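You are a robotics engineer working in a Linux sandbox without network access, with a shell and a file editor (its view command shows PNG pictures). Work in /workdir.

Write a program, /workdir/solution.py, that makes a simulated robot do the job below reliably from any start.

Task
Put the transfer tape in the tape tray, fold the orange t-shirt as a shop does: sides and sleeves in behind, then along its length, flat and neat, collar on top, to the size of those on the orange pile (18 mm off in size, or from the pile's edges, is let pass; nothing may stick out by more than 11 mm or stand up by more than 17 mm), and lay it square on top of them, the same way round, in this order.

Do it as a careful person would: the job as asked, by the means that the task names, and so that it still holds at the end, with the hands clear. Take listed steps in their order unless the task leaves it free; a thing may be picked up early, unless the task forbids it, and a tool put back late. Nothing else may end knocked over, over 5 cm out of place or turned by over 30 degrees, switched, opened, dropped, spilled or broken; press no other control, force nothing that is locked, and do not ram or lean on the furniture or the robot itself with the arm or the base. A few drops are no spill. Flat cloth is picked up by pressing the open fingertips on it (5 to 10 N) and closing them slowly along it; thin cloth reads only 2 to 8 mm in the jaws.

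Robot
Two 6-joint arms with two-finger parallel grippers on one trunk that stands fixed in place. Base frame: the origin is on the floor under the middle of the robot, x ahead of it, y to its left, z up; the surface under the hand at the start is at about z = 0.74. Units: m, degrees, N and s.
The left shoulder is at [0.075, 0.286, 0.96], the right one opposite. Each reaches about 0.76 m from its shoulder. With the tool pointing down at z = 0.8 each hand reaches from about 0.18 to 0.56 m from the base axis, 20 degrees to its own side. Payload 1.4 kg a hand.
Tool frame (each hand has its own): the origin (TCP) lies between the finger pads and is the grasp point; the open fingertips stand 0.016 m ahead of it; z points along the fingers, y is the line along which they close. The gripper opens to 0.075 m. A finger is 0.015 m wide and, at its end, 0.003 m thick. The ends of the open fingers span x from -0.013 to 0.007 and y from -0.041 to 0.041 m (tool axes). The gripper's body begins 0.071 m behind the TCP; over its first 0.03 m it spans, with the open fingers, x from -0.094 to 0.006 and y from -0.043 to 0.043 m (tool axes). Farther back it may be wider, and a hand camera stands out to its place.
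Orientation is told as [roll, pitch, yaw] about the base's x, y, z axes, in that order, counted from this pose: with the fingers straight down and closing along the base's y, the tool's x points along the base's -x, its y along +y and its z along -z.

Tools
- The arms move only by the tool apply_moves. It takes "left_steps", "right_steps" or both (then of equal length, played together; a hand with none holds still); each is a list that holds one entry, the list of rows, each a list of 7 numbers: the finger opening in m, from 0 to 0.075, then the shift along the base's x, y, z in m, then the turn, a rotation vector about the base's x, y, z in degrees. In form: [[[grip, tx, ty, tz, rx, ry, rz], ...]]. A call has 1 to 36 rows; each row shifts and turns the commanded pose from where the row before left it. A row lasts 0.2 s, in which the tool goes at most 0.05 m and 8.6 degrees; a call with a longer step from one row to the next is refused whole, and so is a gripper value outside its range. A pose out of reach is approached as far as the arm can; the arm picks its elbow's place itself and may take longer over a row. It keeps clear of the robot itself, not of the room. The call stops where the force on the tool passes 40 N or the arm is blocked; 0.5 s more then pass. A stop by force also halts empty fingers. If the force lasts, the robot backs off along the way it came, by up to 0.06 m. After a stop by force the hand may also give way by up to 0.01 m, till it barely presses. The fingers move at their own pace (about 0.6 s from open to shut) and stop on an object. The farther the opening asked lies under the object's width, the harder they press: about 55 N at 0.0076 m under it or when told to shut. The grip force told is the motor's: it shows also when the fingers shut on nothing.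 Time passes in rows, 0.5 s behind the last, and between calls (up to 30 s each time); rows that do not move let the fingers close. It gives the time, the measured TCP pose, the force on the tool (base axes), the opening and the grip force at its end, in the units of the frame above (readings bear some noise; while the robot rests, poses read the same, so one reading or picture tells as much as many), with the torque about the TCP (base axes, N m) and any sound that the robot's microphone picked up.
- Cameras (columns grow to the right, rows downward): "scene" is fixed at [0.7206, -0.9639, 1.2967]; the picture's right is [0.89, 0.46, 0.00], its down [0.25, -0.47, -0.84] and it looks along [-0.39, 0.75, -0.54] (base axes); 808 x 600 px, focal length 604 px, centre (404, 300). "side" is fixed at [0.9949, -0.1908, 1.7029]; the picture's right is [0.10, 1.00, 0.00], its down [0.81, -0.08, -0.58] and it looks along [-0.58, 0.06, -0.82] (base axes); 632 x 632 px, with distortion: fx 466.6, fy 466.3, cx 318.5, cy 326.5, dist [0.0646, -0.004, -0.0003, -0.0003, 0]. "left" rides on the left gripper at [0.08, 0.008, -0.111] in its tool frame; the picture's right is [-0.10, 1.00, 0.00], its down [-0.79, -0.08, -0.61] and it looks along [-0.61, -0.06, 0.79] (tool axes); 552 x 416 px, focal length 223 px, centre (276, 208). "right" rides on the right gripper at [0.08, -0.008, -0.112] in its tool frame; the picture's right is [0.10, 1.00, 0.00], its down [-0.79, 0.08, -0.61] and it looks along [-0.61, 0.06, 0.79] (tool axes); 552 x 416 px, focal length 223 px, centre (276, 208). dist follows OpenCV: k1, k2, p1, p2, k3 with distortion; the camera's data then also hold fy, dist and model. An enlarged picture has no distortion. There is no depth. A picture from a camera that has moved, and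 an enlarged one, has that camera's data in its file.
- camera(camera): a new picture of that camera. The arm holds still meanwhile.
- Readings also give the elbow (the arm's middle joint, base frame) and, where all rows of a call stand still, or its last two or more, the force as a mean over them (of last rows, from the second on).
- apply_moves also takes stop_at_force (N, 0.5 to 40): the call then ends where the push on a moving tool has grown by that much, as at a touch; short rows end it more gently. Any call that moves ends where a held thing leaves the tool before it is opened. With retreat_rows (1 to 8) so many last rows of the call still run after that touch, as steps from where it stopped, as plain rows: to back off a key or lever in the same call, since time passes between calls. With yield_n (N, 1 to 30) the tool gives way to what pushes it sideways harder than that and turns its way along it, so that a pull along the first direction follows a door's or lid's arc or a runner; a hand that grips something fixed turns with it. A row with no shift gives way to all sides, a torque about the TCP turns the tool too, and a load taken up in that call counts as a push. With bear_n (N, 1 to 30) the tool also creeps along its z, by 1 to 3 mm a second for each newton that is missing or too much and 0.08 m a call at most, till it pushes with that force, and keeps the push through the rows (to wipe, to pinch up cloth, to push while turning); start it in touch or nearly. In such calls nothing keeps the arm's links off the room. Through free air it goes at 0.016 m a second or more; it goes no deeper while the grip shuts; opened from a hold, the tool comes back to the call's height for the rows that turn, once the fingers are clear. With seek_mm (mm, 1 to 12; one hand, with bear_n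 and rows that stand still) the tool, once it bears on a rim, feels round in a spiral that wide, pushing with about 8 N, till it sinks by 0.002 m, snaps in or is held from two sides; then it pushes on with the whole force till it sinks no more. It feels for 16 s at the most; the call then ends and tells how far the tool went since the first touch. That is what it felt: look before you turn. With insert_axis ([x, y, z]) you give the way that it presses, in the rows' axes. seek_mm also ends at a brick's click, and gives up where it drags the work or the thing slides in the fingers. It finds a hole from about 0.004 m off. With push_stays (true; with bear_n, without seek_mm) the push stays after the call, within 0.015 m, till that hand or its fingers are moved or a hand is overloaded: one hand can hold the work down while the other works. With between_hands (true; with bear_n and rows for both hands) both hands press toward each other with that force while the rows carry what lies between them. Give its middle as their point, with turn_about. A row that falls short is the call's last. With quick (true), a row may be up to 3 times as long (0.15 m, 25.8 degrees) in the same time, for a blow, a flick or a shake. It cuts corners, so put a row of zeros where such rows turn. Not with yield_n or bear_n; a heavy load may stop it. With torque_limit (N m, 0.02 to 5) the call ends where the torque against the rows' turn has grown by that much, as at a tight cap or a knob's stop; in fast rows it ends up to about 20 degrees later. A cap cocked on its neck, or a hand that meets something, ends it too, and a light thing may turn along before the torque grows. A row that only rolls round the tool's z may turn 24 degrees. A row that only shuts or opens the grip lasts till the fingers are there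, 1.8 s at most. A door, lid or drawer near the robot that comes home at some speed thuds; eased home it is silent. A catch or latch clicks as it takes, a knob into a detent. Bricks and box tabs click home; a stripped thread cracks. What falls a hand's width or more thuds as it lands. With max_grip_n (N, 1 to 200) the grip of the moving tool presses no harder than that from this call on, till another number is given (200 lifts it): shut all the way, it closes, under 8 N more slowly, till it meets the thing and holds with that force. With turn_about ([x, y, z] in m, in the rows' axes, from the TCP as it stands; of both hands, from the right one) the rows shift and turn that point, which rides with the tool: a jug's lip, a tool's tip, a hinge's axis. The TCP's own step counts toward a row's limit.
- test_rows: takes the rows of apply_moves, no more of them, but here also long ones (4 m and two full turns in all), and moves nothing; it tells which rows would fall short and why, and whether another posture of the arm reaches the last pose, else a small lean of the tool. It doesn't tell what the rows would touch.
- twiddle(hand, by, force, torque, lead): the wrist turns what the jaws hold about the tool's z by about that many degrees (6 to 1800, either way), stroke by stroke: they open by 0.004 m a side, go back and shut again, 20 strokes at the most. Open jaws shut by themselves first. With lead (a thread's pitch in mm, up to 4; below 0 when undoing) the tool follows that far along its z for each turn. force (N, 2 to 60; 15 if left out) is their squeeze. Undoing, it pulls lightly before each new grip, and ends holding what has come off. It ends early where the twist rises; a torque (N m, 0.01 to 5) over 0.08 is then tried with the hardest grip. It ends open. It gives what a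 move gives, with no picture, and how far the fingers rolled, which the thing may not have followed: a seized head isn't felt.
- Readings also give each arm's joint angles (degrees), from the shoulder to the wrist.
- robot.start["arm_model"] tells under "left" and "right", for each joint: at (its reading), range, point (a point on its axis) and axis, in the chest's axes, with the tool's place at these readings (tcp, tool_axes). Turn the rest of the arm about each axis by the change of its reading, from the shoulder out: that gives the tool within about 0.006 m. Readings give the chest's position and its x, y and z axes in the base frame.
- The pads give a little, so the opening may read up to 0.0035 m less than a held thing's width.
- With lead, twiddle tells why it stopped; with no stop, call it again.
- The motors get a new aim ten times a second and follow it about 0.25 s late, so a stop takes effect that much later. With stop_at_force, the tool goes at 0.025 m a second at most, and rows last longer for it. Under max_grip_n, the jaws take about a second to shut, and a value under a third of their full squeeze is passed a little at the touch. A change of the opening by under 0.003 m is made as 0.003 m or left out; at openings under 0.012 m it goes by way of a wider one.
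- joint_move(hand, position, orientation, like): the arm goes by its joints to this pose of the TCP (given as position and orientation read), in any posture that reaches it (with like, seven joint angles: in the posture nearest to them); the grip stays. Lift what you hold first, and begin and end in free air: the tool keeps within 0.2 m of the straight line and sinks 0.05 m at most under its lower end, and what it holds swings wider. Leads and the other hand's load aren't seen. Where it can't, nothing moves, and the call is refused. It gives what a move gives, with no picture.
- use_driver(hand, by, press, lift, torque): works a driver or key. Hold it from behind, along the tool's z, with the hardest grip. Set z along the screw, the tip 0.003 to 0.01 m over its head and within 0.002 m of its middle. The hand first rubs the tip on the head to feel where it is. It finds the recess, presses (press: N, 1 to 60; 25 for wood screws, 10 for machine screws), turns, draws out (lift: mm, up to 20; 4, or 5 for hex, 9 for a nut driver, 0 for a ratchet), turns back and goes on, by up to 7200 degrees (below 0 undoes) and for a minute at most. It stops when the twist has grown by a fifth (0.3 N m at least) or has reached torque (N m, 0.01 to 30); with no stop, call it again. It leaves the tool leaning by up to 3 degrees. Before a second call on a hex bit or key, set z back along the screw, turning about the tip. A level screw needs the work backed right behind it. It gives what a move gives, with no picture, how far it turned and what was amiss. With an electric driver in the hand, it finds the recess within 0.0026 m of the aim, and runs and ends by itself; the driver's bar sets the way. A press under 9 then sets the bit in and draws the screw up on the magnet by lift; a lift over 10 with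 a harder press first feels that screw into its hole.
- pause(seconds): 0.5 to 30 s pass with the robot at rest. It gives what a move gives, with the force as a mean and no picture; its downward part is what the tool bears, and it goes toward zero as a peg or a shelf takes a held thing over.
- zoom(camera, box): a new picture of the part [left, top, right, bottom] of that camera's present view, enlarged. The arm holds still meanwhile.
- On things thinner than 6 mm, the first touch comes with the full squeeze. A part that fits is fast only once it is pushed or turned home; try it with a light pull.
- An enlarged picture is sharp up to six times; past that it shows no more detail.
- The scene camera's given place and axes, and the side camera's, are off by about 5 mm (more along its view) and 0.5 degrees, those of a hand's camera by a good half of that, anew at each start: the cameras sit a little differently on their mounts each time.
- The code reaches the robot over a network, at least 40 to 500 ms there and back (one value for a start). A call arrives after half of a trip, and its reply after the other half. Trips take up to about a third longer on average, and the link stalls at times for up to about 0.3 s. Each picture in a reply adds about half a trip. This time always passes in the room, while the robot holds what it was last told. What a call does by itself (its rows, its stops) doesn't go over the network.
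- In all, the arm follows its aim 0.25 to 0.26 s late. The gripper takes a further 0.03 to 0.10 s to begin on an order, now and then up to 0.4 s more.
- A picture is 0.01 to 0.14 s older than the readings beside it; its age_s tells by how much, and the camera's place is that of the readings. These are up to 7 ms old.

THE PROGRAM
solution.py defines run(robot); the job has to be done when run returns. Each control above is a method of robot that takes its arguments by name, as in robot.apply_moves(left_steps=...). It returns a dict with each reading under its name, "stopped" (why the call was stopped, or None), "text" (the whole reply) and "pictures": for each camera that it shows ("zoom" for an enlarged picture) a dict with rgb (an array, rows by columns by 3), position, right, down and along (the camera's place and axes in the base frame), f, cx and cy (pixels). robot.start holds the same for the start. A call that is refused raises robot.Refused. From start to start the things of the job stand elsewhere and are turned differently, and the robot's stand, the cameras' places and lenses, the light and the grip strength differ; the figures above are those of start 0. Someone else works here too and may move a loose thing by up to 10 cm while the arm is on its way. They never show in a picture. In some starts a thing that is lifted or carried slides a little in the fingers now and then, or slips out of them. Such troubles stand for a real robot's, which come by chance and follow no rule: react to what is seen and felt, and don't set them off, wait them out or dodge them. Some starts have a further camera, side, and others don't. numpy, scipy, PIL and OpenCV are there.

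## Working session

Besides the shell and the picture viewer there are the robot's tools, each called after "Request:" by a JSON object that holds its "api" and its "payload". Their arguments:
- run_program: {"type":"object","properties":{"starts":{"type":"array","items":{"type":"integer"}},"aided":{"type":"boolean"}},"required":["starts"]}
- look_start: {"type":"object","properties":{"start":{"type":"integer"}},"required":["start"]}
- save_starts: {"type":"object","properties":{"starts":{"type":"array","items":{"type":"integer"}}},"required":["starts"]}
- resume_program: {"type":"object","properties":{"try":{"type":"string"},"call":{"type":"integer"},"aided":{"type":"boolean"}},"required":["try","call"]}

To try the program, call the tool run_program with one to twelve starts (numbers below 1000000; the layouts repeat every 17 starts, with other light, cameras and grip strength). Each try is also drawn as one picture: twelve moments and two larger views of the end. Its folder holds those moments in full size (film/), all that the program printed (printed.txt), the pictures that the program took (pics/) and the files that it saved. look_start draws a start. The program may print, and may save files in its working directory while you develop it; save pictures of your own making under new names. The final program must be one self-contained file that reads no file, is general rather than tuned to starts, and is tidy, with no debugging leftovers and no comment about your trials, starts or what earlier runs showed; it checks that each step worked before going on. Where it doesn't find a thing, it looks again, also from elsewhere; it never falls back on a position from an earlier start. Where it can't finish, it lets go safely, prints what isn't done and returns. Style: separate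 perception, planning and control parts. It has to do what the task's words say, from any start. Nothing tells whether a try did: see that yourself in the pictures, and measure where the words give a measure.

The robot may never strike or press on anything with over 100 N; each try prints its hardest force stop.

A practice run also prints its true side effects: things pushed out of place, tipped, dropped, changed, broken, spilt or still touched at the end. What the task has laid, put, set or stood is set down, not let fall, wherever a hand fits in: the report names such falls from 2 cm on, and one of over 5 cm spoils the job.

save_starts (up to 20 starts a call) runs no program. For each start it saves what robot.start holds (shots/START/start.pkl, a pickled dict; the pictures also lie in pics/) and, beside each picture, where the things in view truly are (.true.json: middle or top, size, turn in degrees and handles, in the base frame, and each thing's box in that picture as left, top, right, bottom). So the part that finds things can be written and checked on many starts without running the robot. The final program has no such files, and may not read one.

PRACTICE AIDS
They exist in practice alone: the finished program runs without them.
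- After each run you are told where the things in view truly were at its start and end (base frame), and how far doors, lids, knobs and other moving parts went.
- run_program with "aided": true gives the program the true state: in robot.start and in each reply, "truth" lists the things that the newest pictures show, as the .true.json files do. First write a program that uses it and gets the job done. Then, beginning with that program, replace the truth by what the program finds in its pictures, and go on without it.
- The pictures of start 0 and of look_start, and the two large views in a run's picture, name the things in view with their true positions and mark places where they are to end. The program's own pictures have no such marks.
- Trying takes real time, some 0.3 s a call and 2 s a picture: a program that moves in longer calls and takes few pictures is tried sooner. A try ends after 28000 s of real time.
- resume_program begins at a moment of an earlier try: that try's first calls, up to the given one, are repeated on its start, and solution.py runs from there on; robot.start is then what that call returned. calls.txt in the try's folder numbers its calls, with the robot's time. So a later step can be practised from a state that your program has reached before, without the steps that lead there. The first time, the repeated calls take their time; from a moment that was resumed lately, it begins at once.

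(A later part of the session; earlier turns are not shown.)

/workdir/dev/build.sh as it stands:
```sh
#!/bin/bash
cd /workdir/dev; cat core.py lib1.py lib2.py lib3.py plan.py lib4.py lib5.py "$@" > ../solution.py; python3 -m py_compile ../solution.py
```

```bash
cd /workdir/runs; for r in 013 014 015 016; do echo "== $r"; sed -n '/^def run/,$p' ${r}_start41/solution.py | cut -c1-240; cut -c1-230 ${r}_start41/log.txt | grep -v PIC | tail -12; done
```

```text
== 013
def run(robot):
    m = Motion(robot); h = 'right'
    r = robot.camera(camera='scene'); t = shirt_truth(r)
    p = np.array([0.439, -0.358, 0.75]); R = tool(-10, 25)
    m.go({h: [tcp(p + 0.1 * UP, R), tcp(np.r_[p[:2], 0.747], R)]}, grip={h: 0.075})
    m.send({h: [[0.0, 0, 0, 0, 0, 0, 0]]}, max_grip_n=15); m.say('tape', [h])
    R = tool(-40, 25)
    m.go({h: [tcp(p + 0.1 * UP, R), tcp([0.52, -0.66, 0.82], R), tcp([0.52, -0.66, 0.749], R)]}, speed=0.2)
    m.send({h: [[0.075, 0, 0, 0, 0, 0, 0]]}, max_grip_n=200)
    m.go({h: [tcp([0.48, -0.62, 0.85], R), tcp([0.4, -0.3, 0.88], tool(0))]}, speed=0.2)
    n, u, v = strip_frame(t)
    h0 = np.degrees(np.arctan2(-u[1], -u[0])); mid = n + 0.232 * u
    paths = fold_path(mid, h0, (0.34, -0.18), 58)
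    P, f = fit_leans(paths, level=[0]); log(mid, h0, f, fit_leans.x.round(0))
    m.go({h: [(P[h][0][0] + 0.06 * UP, P[h][0][1])] for h in HANDS}, speed=0.2, grip={h: 0.04 for h in HANDS})
    pinch(m, {h: paths[h][0][0] for h in HANDS}, {h: P[h][0][1] for h in HANDS}, 0.04, 8, step=0.014, insert_axis=[0, 0, -1])
    snap(robot, 'pinched', mid)
    m.go({h: P[h][1:7] for h in HANDS}, speed=0.1); m.say('hang')
    snap(robot, 'hang', [0.47, 0.03, 0.88])
    m.go({h: P[h][7:10] for h in HANDS}, speed=0.1); m.say('laying')
    snap(robot, 'laying', [0.43, -0.03, 0.82])
    m.go({h: P[h][10:] for h in HANDS}, speed=0.1); m.say('laid')
    m.send({'left': [[0.025, 0, 0, 0, 0, 0, 0]]})
    p, R = m.pose('left')
    m.go({'left': [(p - 0.05 * R[:, 2] + 0.02 * dir3(58 + 90), R), tcp([0.3, 0.38, 0.88], tool(-50, 0))]}, speed=0.15)
    snap(robot, 'packet', [0.4, -0.08, 0.76], 0.35)
 [ -9.  -8.   0.  17.  -8.   0.]
 [ -7.  -8.  -0.  12.  -3.   0.]
 [ -7.  -8.  -0.   9.  -1.   0.]
 [ -6.  -8.  -0.   7.  -0.  -0.]]
   NOTE ['right hand out of reach, approached as far as the arm can: row 11 (row 11: the arm would meet the other arm; short by 0.006 m and 0.0 degrees)']
   NOTE ["left hand out of reach, approached as far as the arm can: row 4 (row 4: the arm would meet the robot's body; short by 0.011 m and 0.0 degrees)"]
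over       t=92.1 rt=15 | l tip [0.3101, -0.0444, 0.7699] o [-0.5, -21.5, 3.0] F [0.5, 0.0, 0.7] gap 0.0398 gf 0.1 | r tip [0.5007, -0.0279, 0.7563] o [0.4, -8.6, 4.1] F [0.6, 0.9, -0.3] gap 0.0398 gf 0.2
bear       t=94.1 rt=29 | l tip [0.31, -0.0454, 0.7495] o [-0.6, -21.5, 3.0] F [-0.1, 0.3, 2.9] gap 0.0398 gf 0.3 | r tip [0.5021, -0.0268, 0.7463] o [0.6, -9.0, 4.1] F [-1.1, -1.5, 4.3] gap 0.0398 gf 0.1
closed     t=101.6 rt=84 | l tip [0.3128, -0.0471, 0.7492] o [-0.9, -22.2, 3.4] F [0.2, 0.4, 2.8] gap 0.0034 gf 12.8 | r tip [0.5043, -0.0237, 0.7464] o [1.2, -9.6, 3.9] F [0.7, -0.4, 4.5] gap 0.0032 gf 15.3
hang       t=106.8 rt=119 | l tip [0.3873, 0.085, 1.0004] o [-2.0, -11.6, -31.9] F [-2.1, 0.9, -1.4] gap 0.0032 gf 11.5 | r tip [0.5488, -0.0213, 0.9854] o [32.2, -6.9, -33.8] F [-1.3, -1.0, -1.3] gap 0.0031 gf 14.2
laying     t=110.2 rt=135 | l tip [0.3215, -0.0334, 0.8894] o [-2.8, -11.0, -31.7] F [0.0, -0.3, 0.2] gap 0.0032 gf 12.2 | r tip [0.4803, -0.1334, 0.8918] o [12.5, 3.3, -32.1] F [2.4, 0.6, -0.1] gap 0.0031 gf 13.4
laid       t=113.3 rt=150 | l tip [0.2594, -0.1276, 0.7593] o [-0.5, -9.1, -32.3] F [-0.9, 2.2, 1.3] gap 0.0032 gf 11.7 | r tip [0.4239, -0.2294, 0.7652] o [7.1, 2.9, -31.9] F [1.1, 0.3, -1.5] gap 0.0031 gf 14.1
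== 014
def run(robot):
    m = Motion(robot)
    r = robot.camera(camera='scene'); t = shirt_truth(r)
    n, u, v = strip_frame(t); yaw = np.degrees(np.arctan2(-u[1], -u[0])); mid = n + 0.232 * u
    local(t, mid, yaw)
    S = {'left': 1, 'right': -1}
    def hold(h, centre, yaw, tilt=0, roll=0):
        Q = turn(UP, yaw)
        return tcp(np.asarray(centre) + S[h] * HALF * Q[:, 1], Q @ turn([0, 1, 0], -tilt) @ tool(-90 * S[h], LEAN + roll))
    m.go({h: [hold(h, mid + 0.06 * UP, yaw)] for h in S}, speed=0.2, grip={h: 0.04 for h in S})
    pinch(m, {h: mid - S[h] * HALF * v for h in S}, {h: hold(h, mid, yaw)[1] for h in S}, 0.04, FORCE, step=0.014, insert_axis=[0, 0, -1])
    local(snap(robot, 'pinched', mid), mid, yaw)
    d = dir3(yaw); end = mid - 0.12 * d; H = 0.27; run = 0.25
    m.go({h: [hold(h, mid + 0.12 * UP, yaw, 5, ROLL), hold(h, mid + 0.24 * UP + 0.05 * d, yaw, 20, ROLL), hold(h, end + run * d + H * UP, yaw, 30, ROLL)] for h in S}, speed=0.1)
    m.say('hang')
    local(snap(robot, 'hang', end + run * d + 0.12 * UP), mid, yaw)
    way = [(0.1, 0.9), (0.3, 0.76), (0.55, 0.54), (0.8, 0.27), (1, 0.05)]
    P = {h: [hold(h, end + (1 - s) * run * d + z * H * UP, yaw, 30 - 10 * s, ROLL * (1 - s)) for s, z in way] for h in S}
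    m.go({h: P[h][:3] for h in S}, speed=0.1)
    local(snap(robot, 'laying', end + 0.12 * d + 0.05 * UP), mid, yaw)
    m.go({h: P[h][3:] for h in S}, speed=0.1)
    m.say('laid')
    m.send({h: [[0.025, 0, 0, 0, 0, 0, 0]] for h in S})
    m.go({h: [tcp(m.tip(h) - 0.05 * m.pose(h)[1][:, 2], m.pose(h)[1])] for h in S}, speed=0.1)
    park(m)
    local(snap(robot, 'packet', end + 0.12 * d, 0.35), mid, yaw)
strip len 0.470 w 0.205 0.200
     local {'corners': [[219, -100, 10], [228, 100, 17], [-239, 103, 15], [-237, -103, 13]], 'own_corners': [[-240, 31, 2], [-236, -58, 2], [126, 4, 1], [122, -6, 7]], 'neck': [232, 12, 11]} 0.766
over       t=91.7 rt=5 | l tip [0.3831, 0.0502, 0.7555] o [0.1, -33.4, -68.0] F [-0.2, -0.2, 0.8] gap 0.0401 gf 0.1 | r tip [0.4202, -0.0501, 0.7566] o [0.0, -33.0, 111.9] F [-0.1, 0.5, 0.2] gap 0.0401 gf 0.0
bear       t=93.8 rt=14 | l tip [0.3914, 0.0419, 0.7463] o [1.1, -36.0, -68.9] F [-1.3, 1.7, 7.8] gap 0.0401 gf 0.7 | r tip [0.422, -0.0481, 0.7495] o [0.1, -33.7, 111.8] F [-1.6, -1.6, 7.0] gap 0.0400 gf 0.1
closed     t=101.3 rt=67 | l tip [0.3953, 0.0386, 0.7464] o [1.7, -37.0, -69.7] F [-1.9, 1.2, 6.6] gap 0.0050 gf 52.1 | r tip [0.4272, -0.043, 0.7497] o [-1.6, -34.5, 112.7] F [-1.0, -1.9, 6.2] gap 0.0045 gf 17.8
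     local {'corners': [[212, -107, 10], [217, 108, 17], [-209, 108, 16], [-205, -112, 14]], 'own_corners': [[-217, 38, 2], [-209, -67, 1], [125, 3, 1], [121, -8, 7]], 'neck': [229, 17, 2]} 0.768
hang       t=106.9 rt=109 | l tip [0.4848, 0.1103, 0.9951] o [30.8, -26.0, -82.3] F [-1.5, 0.5, -1.3] gap 0.0047 gf 52.5 | r tip [0.5311, -0.004, 0.9943] o [-31.5, -28.3, 128.6] F [-3.2, -1.4, -0.2] gap 0.0043 gf 16.8
     local {'corners': [[151, -114, 55], [143, 142, 54], [61, 104, 34], [67, -80, 31]], 'own_corners': [[105, 83, 21], [106, -63, 24], [107, -24, 77], [113, 28, 97]], 'neck': [124, 37, 31]} 1.009
     local {'corners': [[85, -134, 3], [105, 123, 4], [-22, 109, 53], [-22, -101, 82]], 'own_corners': [[99, 76, 4], [85, -84, 10], [50, -38, 5], [27, 17, 5]], 'neck': [115, 24, 8]} 0.908
laid       t=113.6 rt=155 | l tip [0.2723, 0.0072, 0.7603] o [24.5, -31.0, -81.1] F [-1.0, 0.7, 1.4] gap 0.0047 gf 52.1 | r tip [0.3154, -0.0923, 0.7662] o [-24.7, -30.6, 124.7] F [0.8, -0.7, 1.6] gap 0.0043 gf 16.6
     local {'corners': [[83, -125, 10], [85, 133, 15], [-128, 108, 23], [-128, -96, 28]], 'own_corners': [[95, 75, 8], [76, -86, 13], [47, -39, 5], [23, 14, 5]], 'neck': [105, 24, 2]} 0.778
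== 015
def run(robot):
    m = Motion(robot)
    r = robot.camera(camera='scene'); t = shirt_truth(r)
    n, u, v = strip_frame(t); yaw = np.degrees(np.arctan2(-u[1], -u[0])); mid = n + 0.232 * u
    local(t, mid, yaw)
    S = {'left': 1, 'right': -1}
    def hold(h, centre, yaw, tilt=0, roll=0):
        Q = turn(UP, yaw)
        return tcp(np.asarray(centre) + S[h] * HALF * Q[:, 1], Q @ turn([0, 1, 0], -tilt) @ tool(-90 * S[h], LEAN + roll))
    m.go({h: [hold(h, mid + 0.06 * UP, yaw)] for h in S}, speed=0.2, grip={h: 0.04 for h in S})
    pinch(m, {h: mid - S[h] * HALF * v for h in S}, {h: hold(h, mid, yaw)[1] for h in S}, 0.04, FORCE, step=0.014, insert_axis=[0, 0, -1])
    local(snap(robot, 'pinched', mid), mid, yaw)
    d = dir3(yaw); end = mid - 0.17 * d
    def W(way): return {h: [hold(h, mid + a * d + z * UP, yaw, tilt) for a, z, tilt in way] for h in S}
    m.go(W([(0.01, 0.04, 0), (0.06, 0.12, 10), (0.11, 0.17, 20)]), speed=0.1)
    local(snap(robot, 'up', mid + 0.1 * d + 0.08 * UP), mid, yaw)
    m.go(W([(0.03, 0.175, 20), (-0.03, 0.16, 20)]), speed=0.1)
    local(snap(robot, 'over', mid + 0.0 * d + 0.08 * UP), mid, yaw)
    m.go(W([(-0.1, 0.11, 15)]), speed=0.1)
    local(snap(robot, 'laying', mid + 0.0 * d + 0.05 * UP), mid, yaw)
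    m.go(W([(-0.15, 0.05, 10), (-0.17, 0.013, 10)]), speed=0.1)
    m.say('laid')
    m.send({h: [[0.025, 0, 0, 0, 0, 0, 0]] for h in S})
    m.go({h: [tcp(m.tip(h) - 0.05 * m.pose(h)[1][:, 2], m.pose(h)[1])] for h in S}, speed=0.1)
    park(m)
    local(snap(robot, 'packet', end + 0.12 * d, 0.35), mid, yaw)
strip len 0.470 w 0.205 0.200
     local {'corners': [[219, -100, 10], [228, 100, 17], [-239, 103, 15], [-237, -103, 13]], 'own_corners': [[-240, 31, 2], [-236, -58, 2], [126, 4, 1], [122, -6, 7]], 'neck': [232, 12, 11]} 0.766
over       t=91.7 rt=5 | l tip [0.3777, 0.0642, 0.7553] o [0.0, -30.0, -68.3] F [-0.2, -0.1, 0.8] gap 0.0401 gf 0.1 | r tip [0.4267, -0.0643, 0.7571] o [-0.1, -30.0, 111.9] F [0.0, 0.6, 0.2] gap 0.0401 gf 0.0
bear       t=93.8 rt=14 | l tip [0.3854, 0.0564, 0.7458] o [0.9, -32.5, -69.2] F [-1.5, 2.1, 9.3] gap 0.0401 gf 0.7 | r tip [0.4276, -0.0636, 0.7485] o [-0.4, -30.2, 112.0] F [-1.8, -1.4, 6.8] gap 0.0400 gf 0.1
closed     t=101.3 rt=56 | l tip [0.3894, 0.0538, 0.7458] o [1.3, -33.4, -69.5] F [-3.0, 2.0, 8.3] gap 0.0063 gf 24.1 | r tip [0.4341, -0.058, 0.7488] o [-1.9, -31.1, 113.0] F [-1.8, -1.9, 5.4] gap 0.0043 gf 14.1
     local {'corners': [[213, -104, 9], [207, 109, 18], [-217, 107, 15], [-203, -114, 13]], 'own_corners': [[-221, 35, 2], [-207, -74, 2], [121, 2, 1], [118, -10, 7]], 'neck': [223, 20, 2]} 0.769
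     local {'corners': [[195, -103, 6], [221, 108, 14], [-40, 120, 13], [-46, -97, 2]], 'own_corners': [[-35, 47, 2], [-41, -56, 2], [94, 0, 1], [103, 7, 10]], 'neck': [214, 23, 8]} 0.907
     local {'corners': [[77, -130, 4], [75, 137, 5], [-43, 121, 11], [-47, -99, 119]], 'own_corners': [[-33, 48, 2], [-38, -55, 2], [22, -38, 1], [13, 13, 17]], 'neck': [87, 29, 9]} 0.922
     local {'corners': [[53, -138, 5], [56, 137, 8], [-108, 113, 109], [-108, -100, 72]], 'own_corners': [[-36, 41, 2], [-45, -55, 2], [11, -40, 1], [-3, 8, 13]], 'neck': [75, 26, 5]} 0.872
   NOTE ["left hand out of reach, approached as far as the arm can: row 6 (row 6: the arm would meet the robot's body; short by 0.009 m and 0.0 degrees)"]
laid       t=113.6 rt=123 | l tip [0.2354, 0.0086, 0.7912] o [11.6, -29.4, -73.9] F [0.4, 0.4, 1.1] gap 0.0047 gf 51.6 | r tip [0.2837, -0.1205, 0.7843] o [-12.4, -29.2, 118.2] F [1.3, 0.7, -0.4] gap 0.0041 gf 12.6
     local {'corners': [[34, -140, 6], [35, 134, 8], [-170, 111, 23], [-164, -97, 32]], 'own_corners': [[-46, 39, 1], [-57, -56, 1], [-4, -42, 1], [-17, 6, 13]], 'neck': [55, 24, 5]} 0.776
== 016
def run(robot):
    m = Motion(robot); h = 'right'; m.grip[h] = 0
    pc = np.array([0.32, -0.545]); ph = 8; T = 0.2; off = 41
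    g = m.tip(h)[:2]; a0 = 58 + off - 180; a1 = ph + off - 180
    P0 = g - T * dirv(a0)
    e = pc - 0.112 * dirv(ph) - 0.095 * dirv(ph + 90); P1 = e - T * dirv(a1)
    L = np.linalg.norm(P1 - P0)
    P, A = bez([P0, P0 + 0.3 * L * dirv(a0), P1 - 0.45 * L * dirv(a1), P1], 20)
    H = P + T * np.array([dirv(a) for a in A]); s = np.r_[0, np.cumsum(np.linalg.norm(np.diff(H, axis=0), axis=1))]
    z = np.interp(s, [0, 0.08, s[-1] - 0.08, s[-1]], [0.765, 0.835, 0.845, 0.797])
    Q, f = fit_leans({h: [(np.r_[p, zz], tool(a + 180 - off - 90)) for p, a, zz in zip(H, A, z)]}); path = Q[h]
    log(f, np.c_[H, A, z].round(3))
    for i, (k0, k1) in enumerate([(1, 7), (7, 12), (12, 16), (16, 20)]):
        m.go({h: path[k0:k1]}, speed=0.09); m.say('drag', [h])
        local(snap(robot, 'drag%d' % i, np.r_[P[k1 - 1] + 0.05 * dirv(A[k1 - 1]), 0.79], 0.4), pc, ph)
    m.send({h: [[0.03, 0, 0, 0, 0, 0, 0]]})
    pa = np.r_[dirv(ph), 0]
    m.go({h: [tcp(m.tip(h) + 0.1 * UP, m.pose(h)[1]), tcp([0.35, -0.15, 0.92], tool(0))]}, speed=0.15)
    local(snap(robot, 'done', np.r_[pc, 0.79], 0.35), pc, ph)
 [   0.288   -0.624 -120.785    0.841]
 [   0.256   -0.64  -126.002    0.819]
 [   0.222   -0.655 -131.       0.797]]
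drag       t=122.4 rt=13 | r tip [0.4582, -0.3693, 0.835] o [-0.4, 0.0, -29.6] F [-1.0, 1.5, -0.6] gap 0.0031 gf 13.9
     local {'corners': [[306, 247, 7], [87, 450, 18], [-11, 279, 23], [171, 142, 56]], 'own_corners': [[143, 418, 8], [289, 251, 2], [232, 278, 12], [136, 375, 5]], 'neck': [211, 383, 2]} 0.846
drag       t=126.2 rt=38 | r tip [0.4302, -0.498, 0.8379] o [-0.1, 0.1, -42.4] F [2.0, -0.7, -0.4] gap 0.0031 gf 13.7
     local {'corners': [[277, 93, 7], [106, 341, 18], [-24, 192, 22], [123, 21, 56]], 'own_corners': [[154, 297, 8], [261, 102, 2], [212, 141, 12], [140, 256, 5]], 'neck': [213, 247, 2]} 0.848
drag       t=129.0 rt=52 | r tip [0.3464, -0.5884, 0.8415] o [-0.1, 0.7, -60.9] F [1.4, -0.6, -0.3] gap 0.0031 gf 13.3
     local {'corners': [[189, -44, 5], [119, 259, 17], [-49, 157, 19], [22, -46, 75]], 'own_corners': [[153, 209, 8], [195, -11, 2], [161, 37, 13], [129, 172, 8]], 'neck': [187, 131, 2]} 0.849
drag       t=132.3 rt=71 | r tip [0.2235, -0.654, 0.8011] o [0.5, 0.1, -82.4] F [-0.2, 2.6, 0.8] gap 0.0031 gf 13.2
     local {'corners': [[114, -106, 43], [82, 182, 7], [-102, 124, 23], [-105, -94, 52]], 'own_corners': [[115, 127, 26], [114, -106, 43], [74, -44, 47], [79, 101, 47]], 'neck': [118, 37, 47]} 0.808
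     local {'corners': [[114, -106, 43], [82, 182, 5], [-102, 124, 21], [-111, -87, 58]], 'own_corners': [[115, 127, 26], [114, -106, 43], [75, -44, 47], [79, 101, 47]], 'neck': [118, 38, 46]} 0.81
```

```bash
cd /workdir; ls; ls src; wc -l src/*.py; cat src/build.sh; cat src/a_base.py src/b_arm.py
```

```text
__pycache__
dev
pics
runs
shots
solution.py
src
start0
tmp
a_base.py
b_arm.py
build.sh
c_see.py
d_plan.py
e_ctl.py
f_job.py
off.py
x1.py
x2.py
x3.py
z_dev.py
  138 src/a_base.py
   85 src/b_arm.py
  353 src/c_see.py
  193 src/d_plan.py
  144 src/e_ctl.py
  215 src/f_job.py
   27 src/off.py
    4 src/x1.py
   11 src/x2.py
   30 src/x3.py
   75 src/z_dev.py
 1275 total
#!/bin/bash
cd /workdir/src; cat a_base.py b_arm.py c_see.py d_plan.py e_ctl.py f_job.py z_dev.py "$@" > ../solution.py; cp ../solution.py ../tmp/sol.py; python3 -m py_compile ../solution.py
"""Puts the transfer tape in its tray, shop-folds the orange t-shirt and lays it on the pile.

Everything is measured with the two hand cameras.  The arms' own errors are first found
from pictures of the flat shirt, so that all places below are true places in the base frame.
A hand's pose is a pair: the point between its fingertips and the matrix of its tool axes.
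"""
from collections import namedtuple
from itertools import product

import cv2
import numpy as np
from scipy.optimize import least_squares
from scipy.sparse import diags, kron
from scipy.spatial.transform import Rotation, Slerp

HANDS = ('left', 'right')
SIDE = {'left': 1, 'right': -1}
UP = np.array([0., 0., 1.])
FLAT = np.array([1., 1., 0.])
TABLE = 0.74
CLOTH = TABLE + 0.002

# Half of the flat shirt's outline, from the back of the neck: (toward the hem, sideways).
HALF_SHIRT = np.array([[0, 0], [-0.002, 0.025], [-0.008, 0.045], [-0.017, 0.058], [-0.004, 0.072],
                       [0.029, 0.157], [0.094, 0.273], [0.106, 0.282], [0.204, 0.221],
                       [0.191, 0.184], [0.484, 0.1825]])
COLLAR_POINT, SHOULDER_IN, SHOULDER_OUT, SLEEVE_TOP, SLEEVE_TIP, CUFF_END, ARMPIT, HEM = HALF_SHIRT[3:]
MIRROR = np.array([1, -1])
SHIRT = np.vstack([HALF_SHIRT * MIRROR, HALF_SHIRT[:0:-1]])
ROLL_HEIGHT = 0.02
TRAY_HEIGHT = 0.028

Box = namedtuple('Box', 'frame length width top')


class Trouble(Exception):
    """A step cannot be finished."""


# ---------------------------------------------------------------- geometry

def dot(a, b):
    return (a * b).sum(-1)


def length(a):
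    return np.linalg.norm(a, axis=-1)


def unit(a):
    return a / np.maximum(length(a), 1e-9)[..., None]


def wrap(degrees):
    return (degrees + 180) % 360 - 180


def heading_of(vector):
    return np.degrees(np.arctan2(vector[..., 1], vector[..., 0]))


def toward(heading):
    return np.array([np.cos(np.radians(heading)), np.sin(np.radians(heading)), 0.])


def at_height(point, z):
    return np.array([point[0], point[1], z])


def turn(rotation_vector):
    return Rotation.from_rotvec(rotation_vector, degrees=True).as_matrix()


def turn_between(first, second):
    return Rotation.from_matrix(second @ first.T).as_rotvec(degrees=True)


def tool(yaw, lean=0., lean_heading=0.):
    """Tool axes with the fingers closing across `yaw` and leaning toward `lean_heading`."""
    return turn(lean * toward(lean_heading - 90)) @ turn(yaw * UP) @ np.diag([-1., 1., -1.])


def rectangle(back, front, right, left):
    return np.array([[back, right], [front, right], [front, left], [back, left]])


def nearest_side(points, polygon):
    """Signed distance of points from a counterclockwise polygon, and the nearest side's normal."""
    sides = np.roll(polygon, -1, 0) - polygon
    offsets = points[:, None] - polygon
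    offsets = offsets - np.clip(dot(offsets, sides) / dot(sides, sides), 0, 1)[..., None] * sides
    nearest = length(offsets).argmin(1)
    offsets = offsets[np.arange(len(points)), nearest]
    normals = unit(sides[nearest, ::-1] * [1, -1])
    return length(offsets) * np.sign(dot(offsets, normals)), normals


def outside(points, box):
    """How far points lie outside a box's footprint; below zero within it."""
    beyond = np.abs(box.frame.local(points)) - np.array([box.length, box.width]) / 2
    return length(np.maximum(beyond, 0)) + np.minimum(beyond.max(-1), 0)


def rim(polygon, count=12):
    """Points all along a polygon's sides."""
    return np.linspace(polygon, np.roll(polygon, -1, 0), count, endpoint=False).reshape(-1, 2)


def shoulder_at(v):
    return np.array([np.interp(abs(v), HALF_SHIRT[:8, 1], HALF_SHIRT[:8, 0]), v])


def folded_outline(right=None, left=None):
    """The shirt's outline with its sides folded in at these distances from its middle."""
    def half(fold):
        return HALF_SHIRT if fold is None else np.vstack([HALF_SHIRT[:5], shoulder_at(fold), [HEM[0], fold]])

    return np.vstack([half(right) * MIRROR, half(left)[:0:-1]])


class Frame:
    """A place on the table, with `along` in its heading and `across` to the left of that."""

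    def __init__(self, origin, heading):
        self.origin, self.heading = at_height(origin, CLOTH), float(heading)
        self.along, self.across = toward(heading), toward(heading + 90)
        self.axes = np.array([self.along, self.across])

    def at(self, u, v=0.):
        return self.origin + u * self.along + v * self.across

    def world(self, points):
        return self.origin + np.asarray(points) @ self.axes

    def local(self, points):
        return (points - self.origin) @ self.axes.T


# ---------------------------------------------------------------- the arms' build

FINGERTIP = np.array([-0.002, 0, 0.016])
WRIST = np.array([-0.044, 0, -0.166]) - FINGERTIP
CAMERA = np.array([0.08, 0, -0.112]) - FINGERTIP
UPPER_ARM, FOREARM, WRIST_LINK, SHOULDER_OFFSET = 0.2636, 0.2525, 0.074, 0.02
HAND_BALLS = np.array([[-0.02, 0, -0.035], [-0.075, 0.028, -0.088], [-0.075, -0.028, -0.088],
                       [-0.015, 0.028, -0.088], [-0.015, -0.028, -0.088], [-0.044, 0, -0.13],
                       [0.08, 0, -0.115], [0.035, 0, -0.13]]) - FINGERTIP
BALL_RADII = np.array([0.025, 0.025, 0.025, 0.025, 0.025, 0.033, 0.023, 0.012,
                       0.036, 0.04, 0.04, 0.035, 0.035, 0.04])
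# An arm's errors: joint zeros and sag (degrees), camera shift (mm), camera turn (degrees), base shift (mm).
USUAL_ERRORS = np.array([0, -2.7, 1.8, 0, 0, 0, 0, 1.2, -2, 5.5, 2, 5, 0, -2, 1.5, 0, 0, 0, 0, 0, -6.])
ERROR_SPREAD = np.array([0.5, 1.5, 1.5, 5, 2, 3, 1, 1, 1, 2, 2, 3, 3, 3, 3, 0.4, 0.4, 0.4, 25, 3, 5])


class Arm:
    """One arm's geometry, and the errors between its readings and its true poses."""

    def __init__(self, base):
        self.base = base
        self.errors = USUAL_ERRORS

    def joints(self, tips, axes):
        """Points and axes of the six joints, for a stack of poses."""
        fingers = axes[..., 2]
        wrist = tips + axes @ WRIST
        out = unit((wrist - self.base) * FLAT)
        hinge = np.cross(UP, out)
        swivel = unit(np.cross(hinge, fingers))
        knuckle = wrist - WRIST_LINK * np.cross(swivel, hinge)
        shoulder = self.base + SHOULDER_OFFSET * out
        span = np.clip(length(knuckle - shoulder), 0.03, UPPER_ARM + FOREARM - 1e-3)[:, None]
        line = unit(knuckle - shoulder)
        foot = (UPPER_ARM ** 2 - FOREARM ** 2 + span ** 2) / (2 * span)
        elbow = shoulder + foot * line + np.sqrt(UPPER_ARM ** 2 - foot ** 2) * np.cross(line, hinge)
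        return (np.stack([self.base + 0 * out, shoulder, elbow, knuckle, wrist, wrist], 1),
                np.stack([UP + 0 * out, hinge, hinge, hinge, swivel, fingers], 1))

    def posture(self, tips, axes):
        """How far poses go beyond the arm's range (about degrees), and balls that enclose it."""
        points, pivots = self.joints(tips, axes)
        _, shoulder, elbow, knuckle, wrist, _ = points.transpose(1, 0, 2)
        hinge, swivel, fingers = pivots[:, 1], pivots[:, 4], pivots[:, 5]

        def angle(first, second, about):
            return np.degrees(np.arctan2(dot(np.cross(first, second), about), dot(first, second)))

        span = length(knuckle - shoulder)
        beyond = np.c_[500 * (span - 0.5), 500 * (0.12 - span),
                       np.abs(angle(knuckle - elbow, wrist - knuckle, hinge) - 13.9) - 82,
                       np.abs(np.degrees(np.arcsin(dot(fingers, hinge)))) - 75,
                       np.abs(angle(swivel, axes[..., 0], fingers)) - 110]
        hand = tips[:, None] + np.einsum('kij,bj->kbi', axes, HAND_BALLS)
        links = np.stack([wrist, wrist - 0.068 * swivel, knuckle, 0.7 * knuckle + 0.3 * elbow,
                          0.35 * knuckle + 0.65 * elbow, elbow], 1)
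        return beyond, np.concatenate([hand, links], 1)

    def chain(self, reading):
        """The joints' points and axes at a read pose, and how the hand's weight loads them."""
        tip, axes = reading
        points, pivots = (part[0] for part in self.joints(tip[None], axes[None]))
        return points, pivots, dot(pivots, np.cross(tip - 0.116 * axes[:, 2] - points, -UP)) / 0.3

    def true_pose(self, reading):
        rotation, shift = displacement(self.chain(reading), self.errors)
        return rotation @ reading[0] + shift, rotation @ reading[1]

    def reading_for(self, pose):
        reading = pose
        for _ in range(4):
            rotation, shift = displacement(self.chain(reading), self.errors)
            reading = (pose[0] - shift) @ rotation, rotation.T @ pose[1]
        return reading


def displacement(chain, errors):
    """The rotation and shift that lead from the hand as it is read to the true one."""
    points, pivots, loads = chain
    rotation, shift = np.eye(3), errors[18:] / 1000
    for point, step in zip(points, turn(pivots * (errors[:6] + loads * errors[6:12])[:, None])):
        rotation, shift = rotation @ step, shift + rotation @ (point - step @ point)
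    return rotation, shift
```

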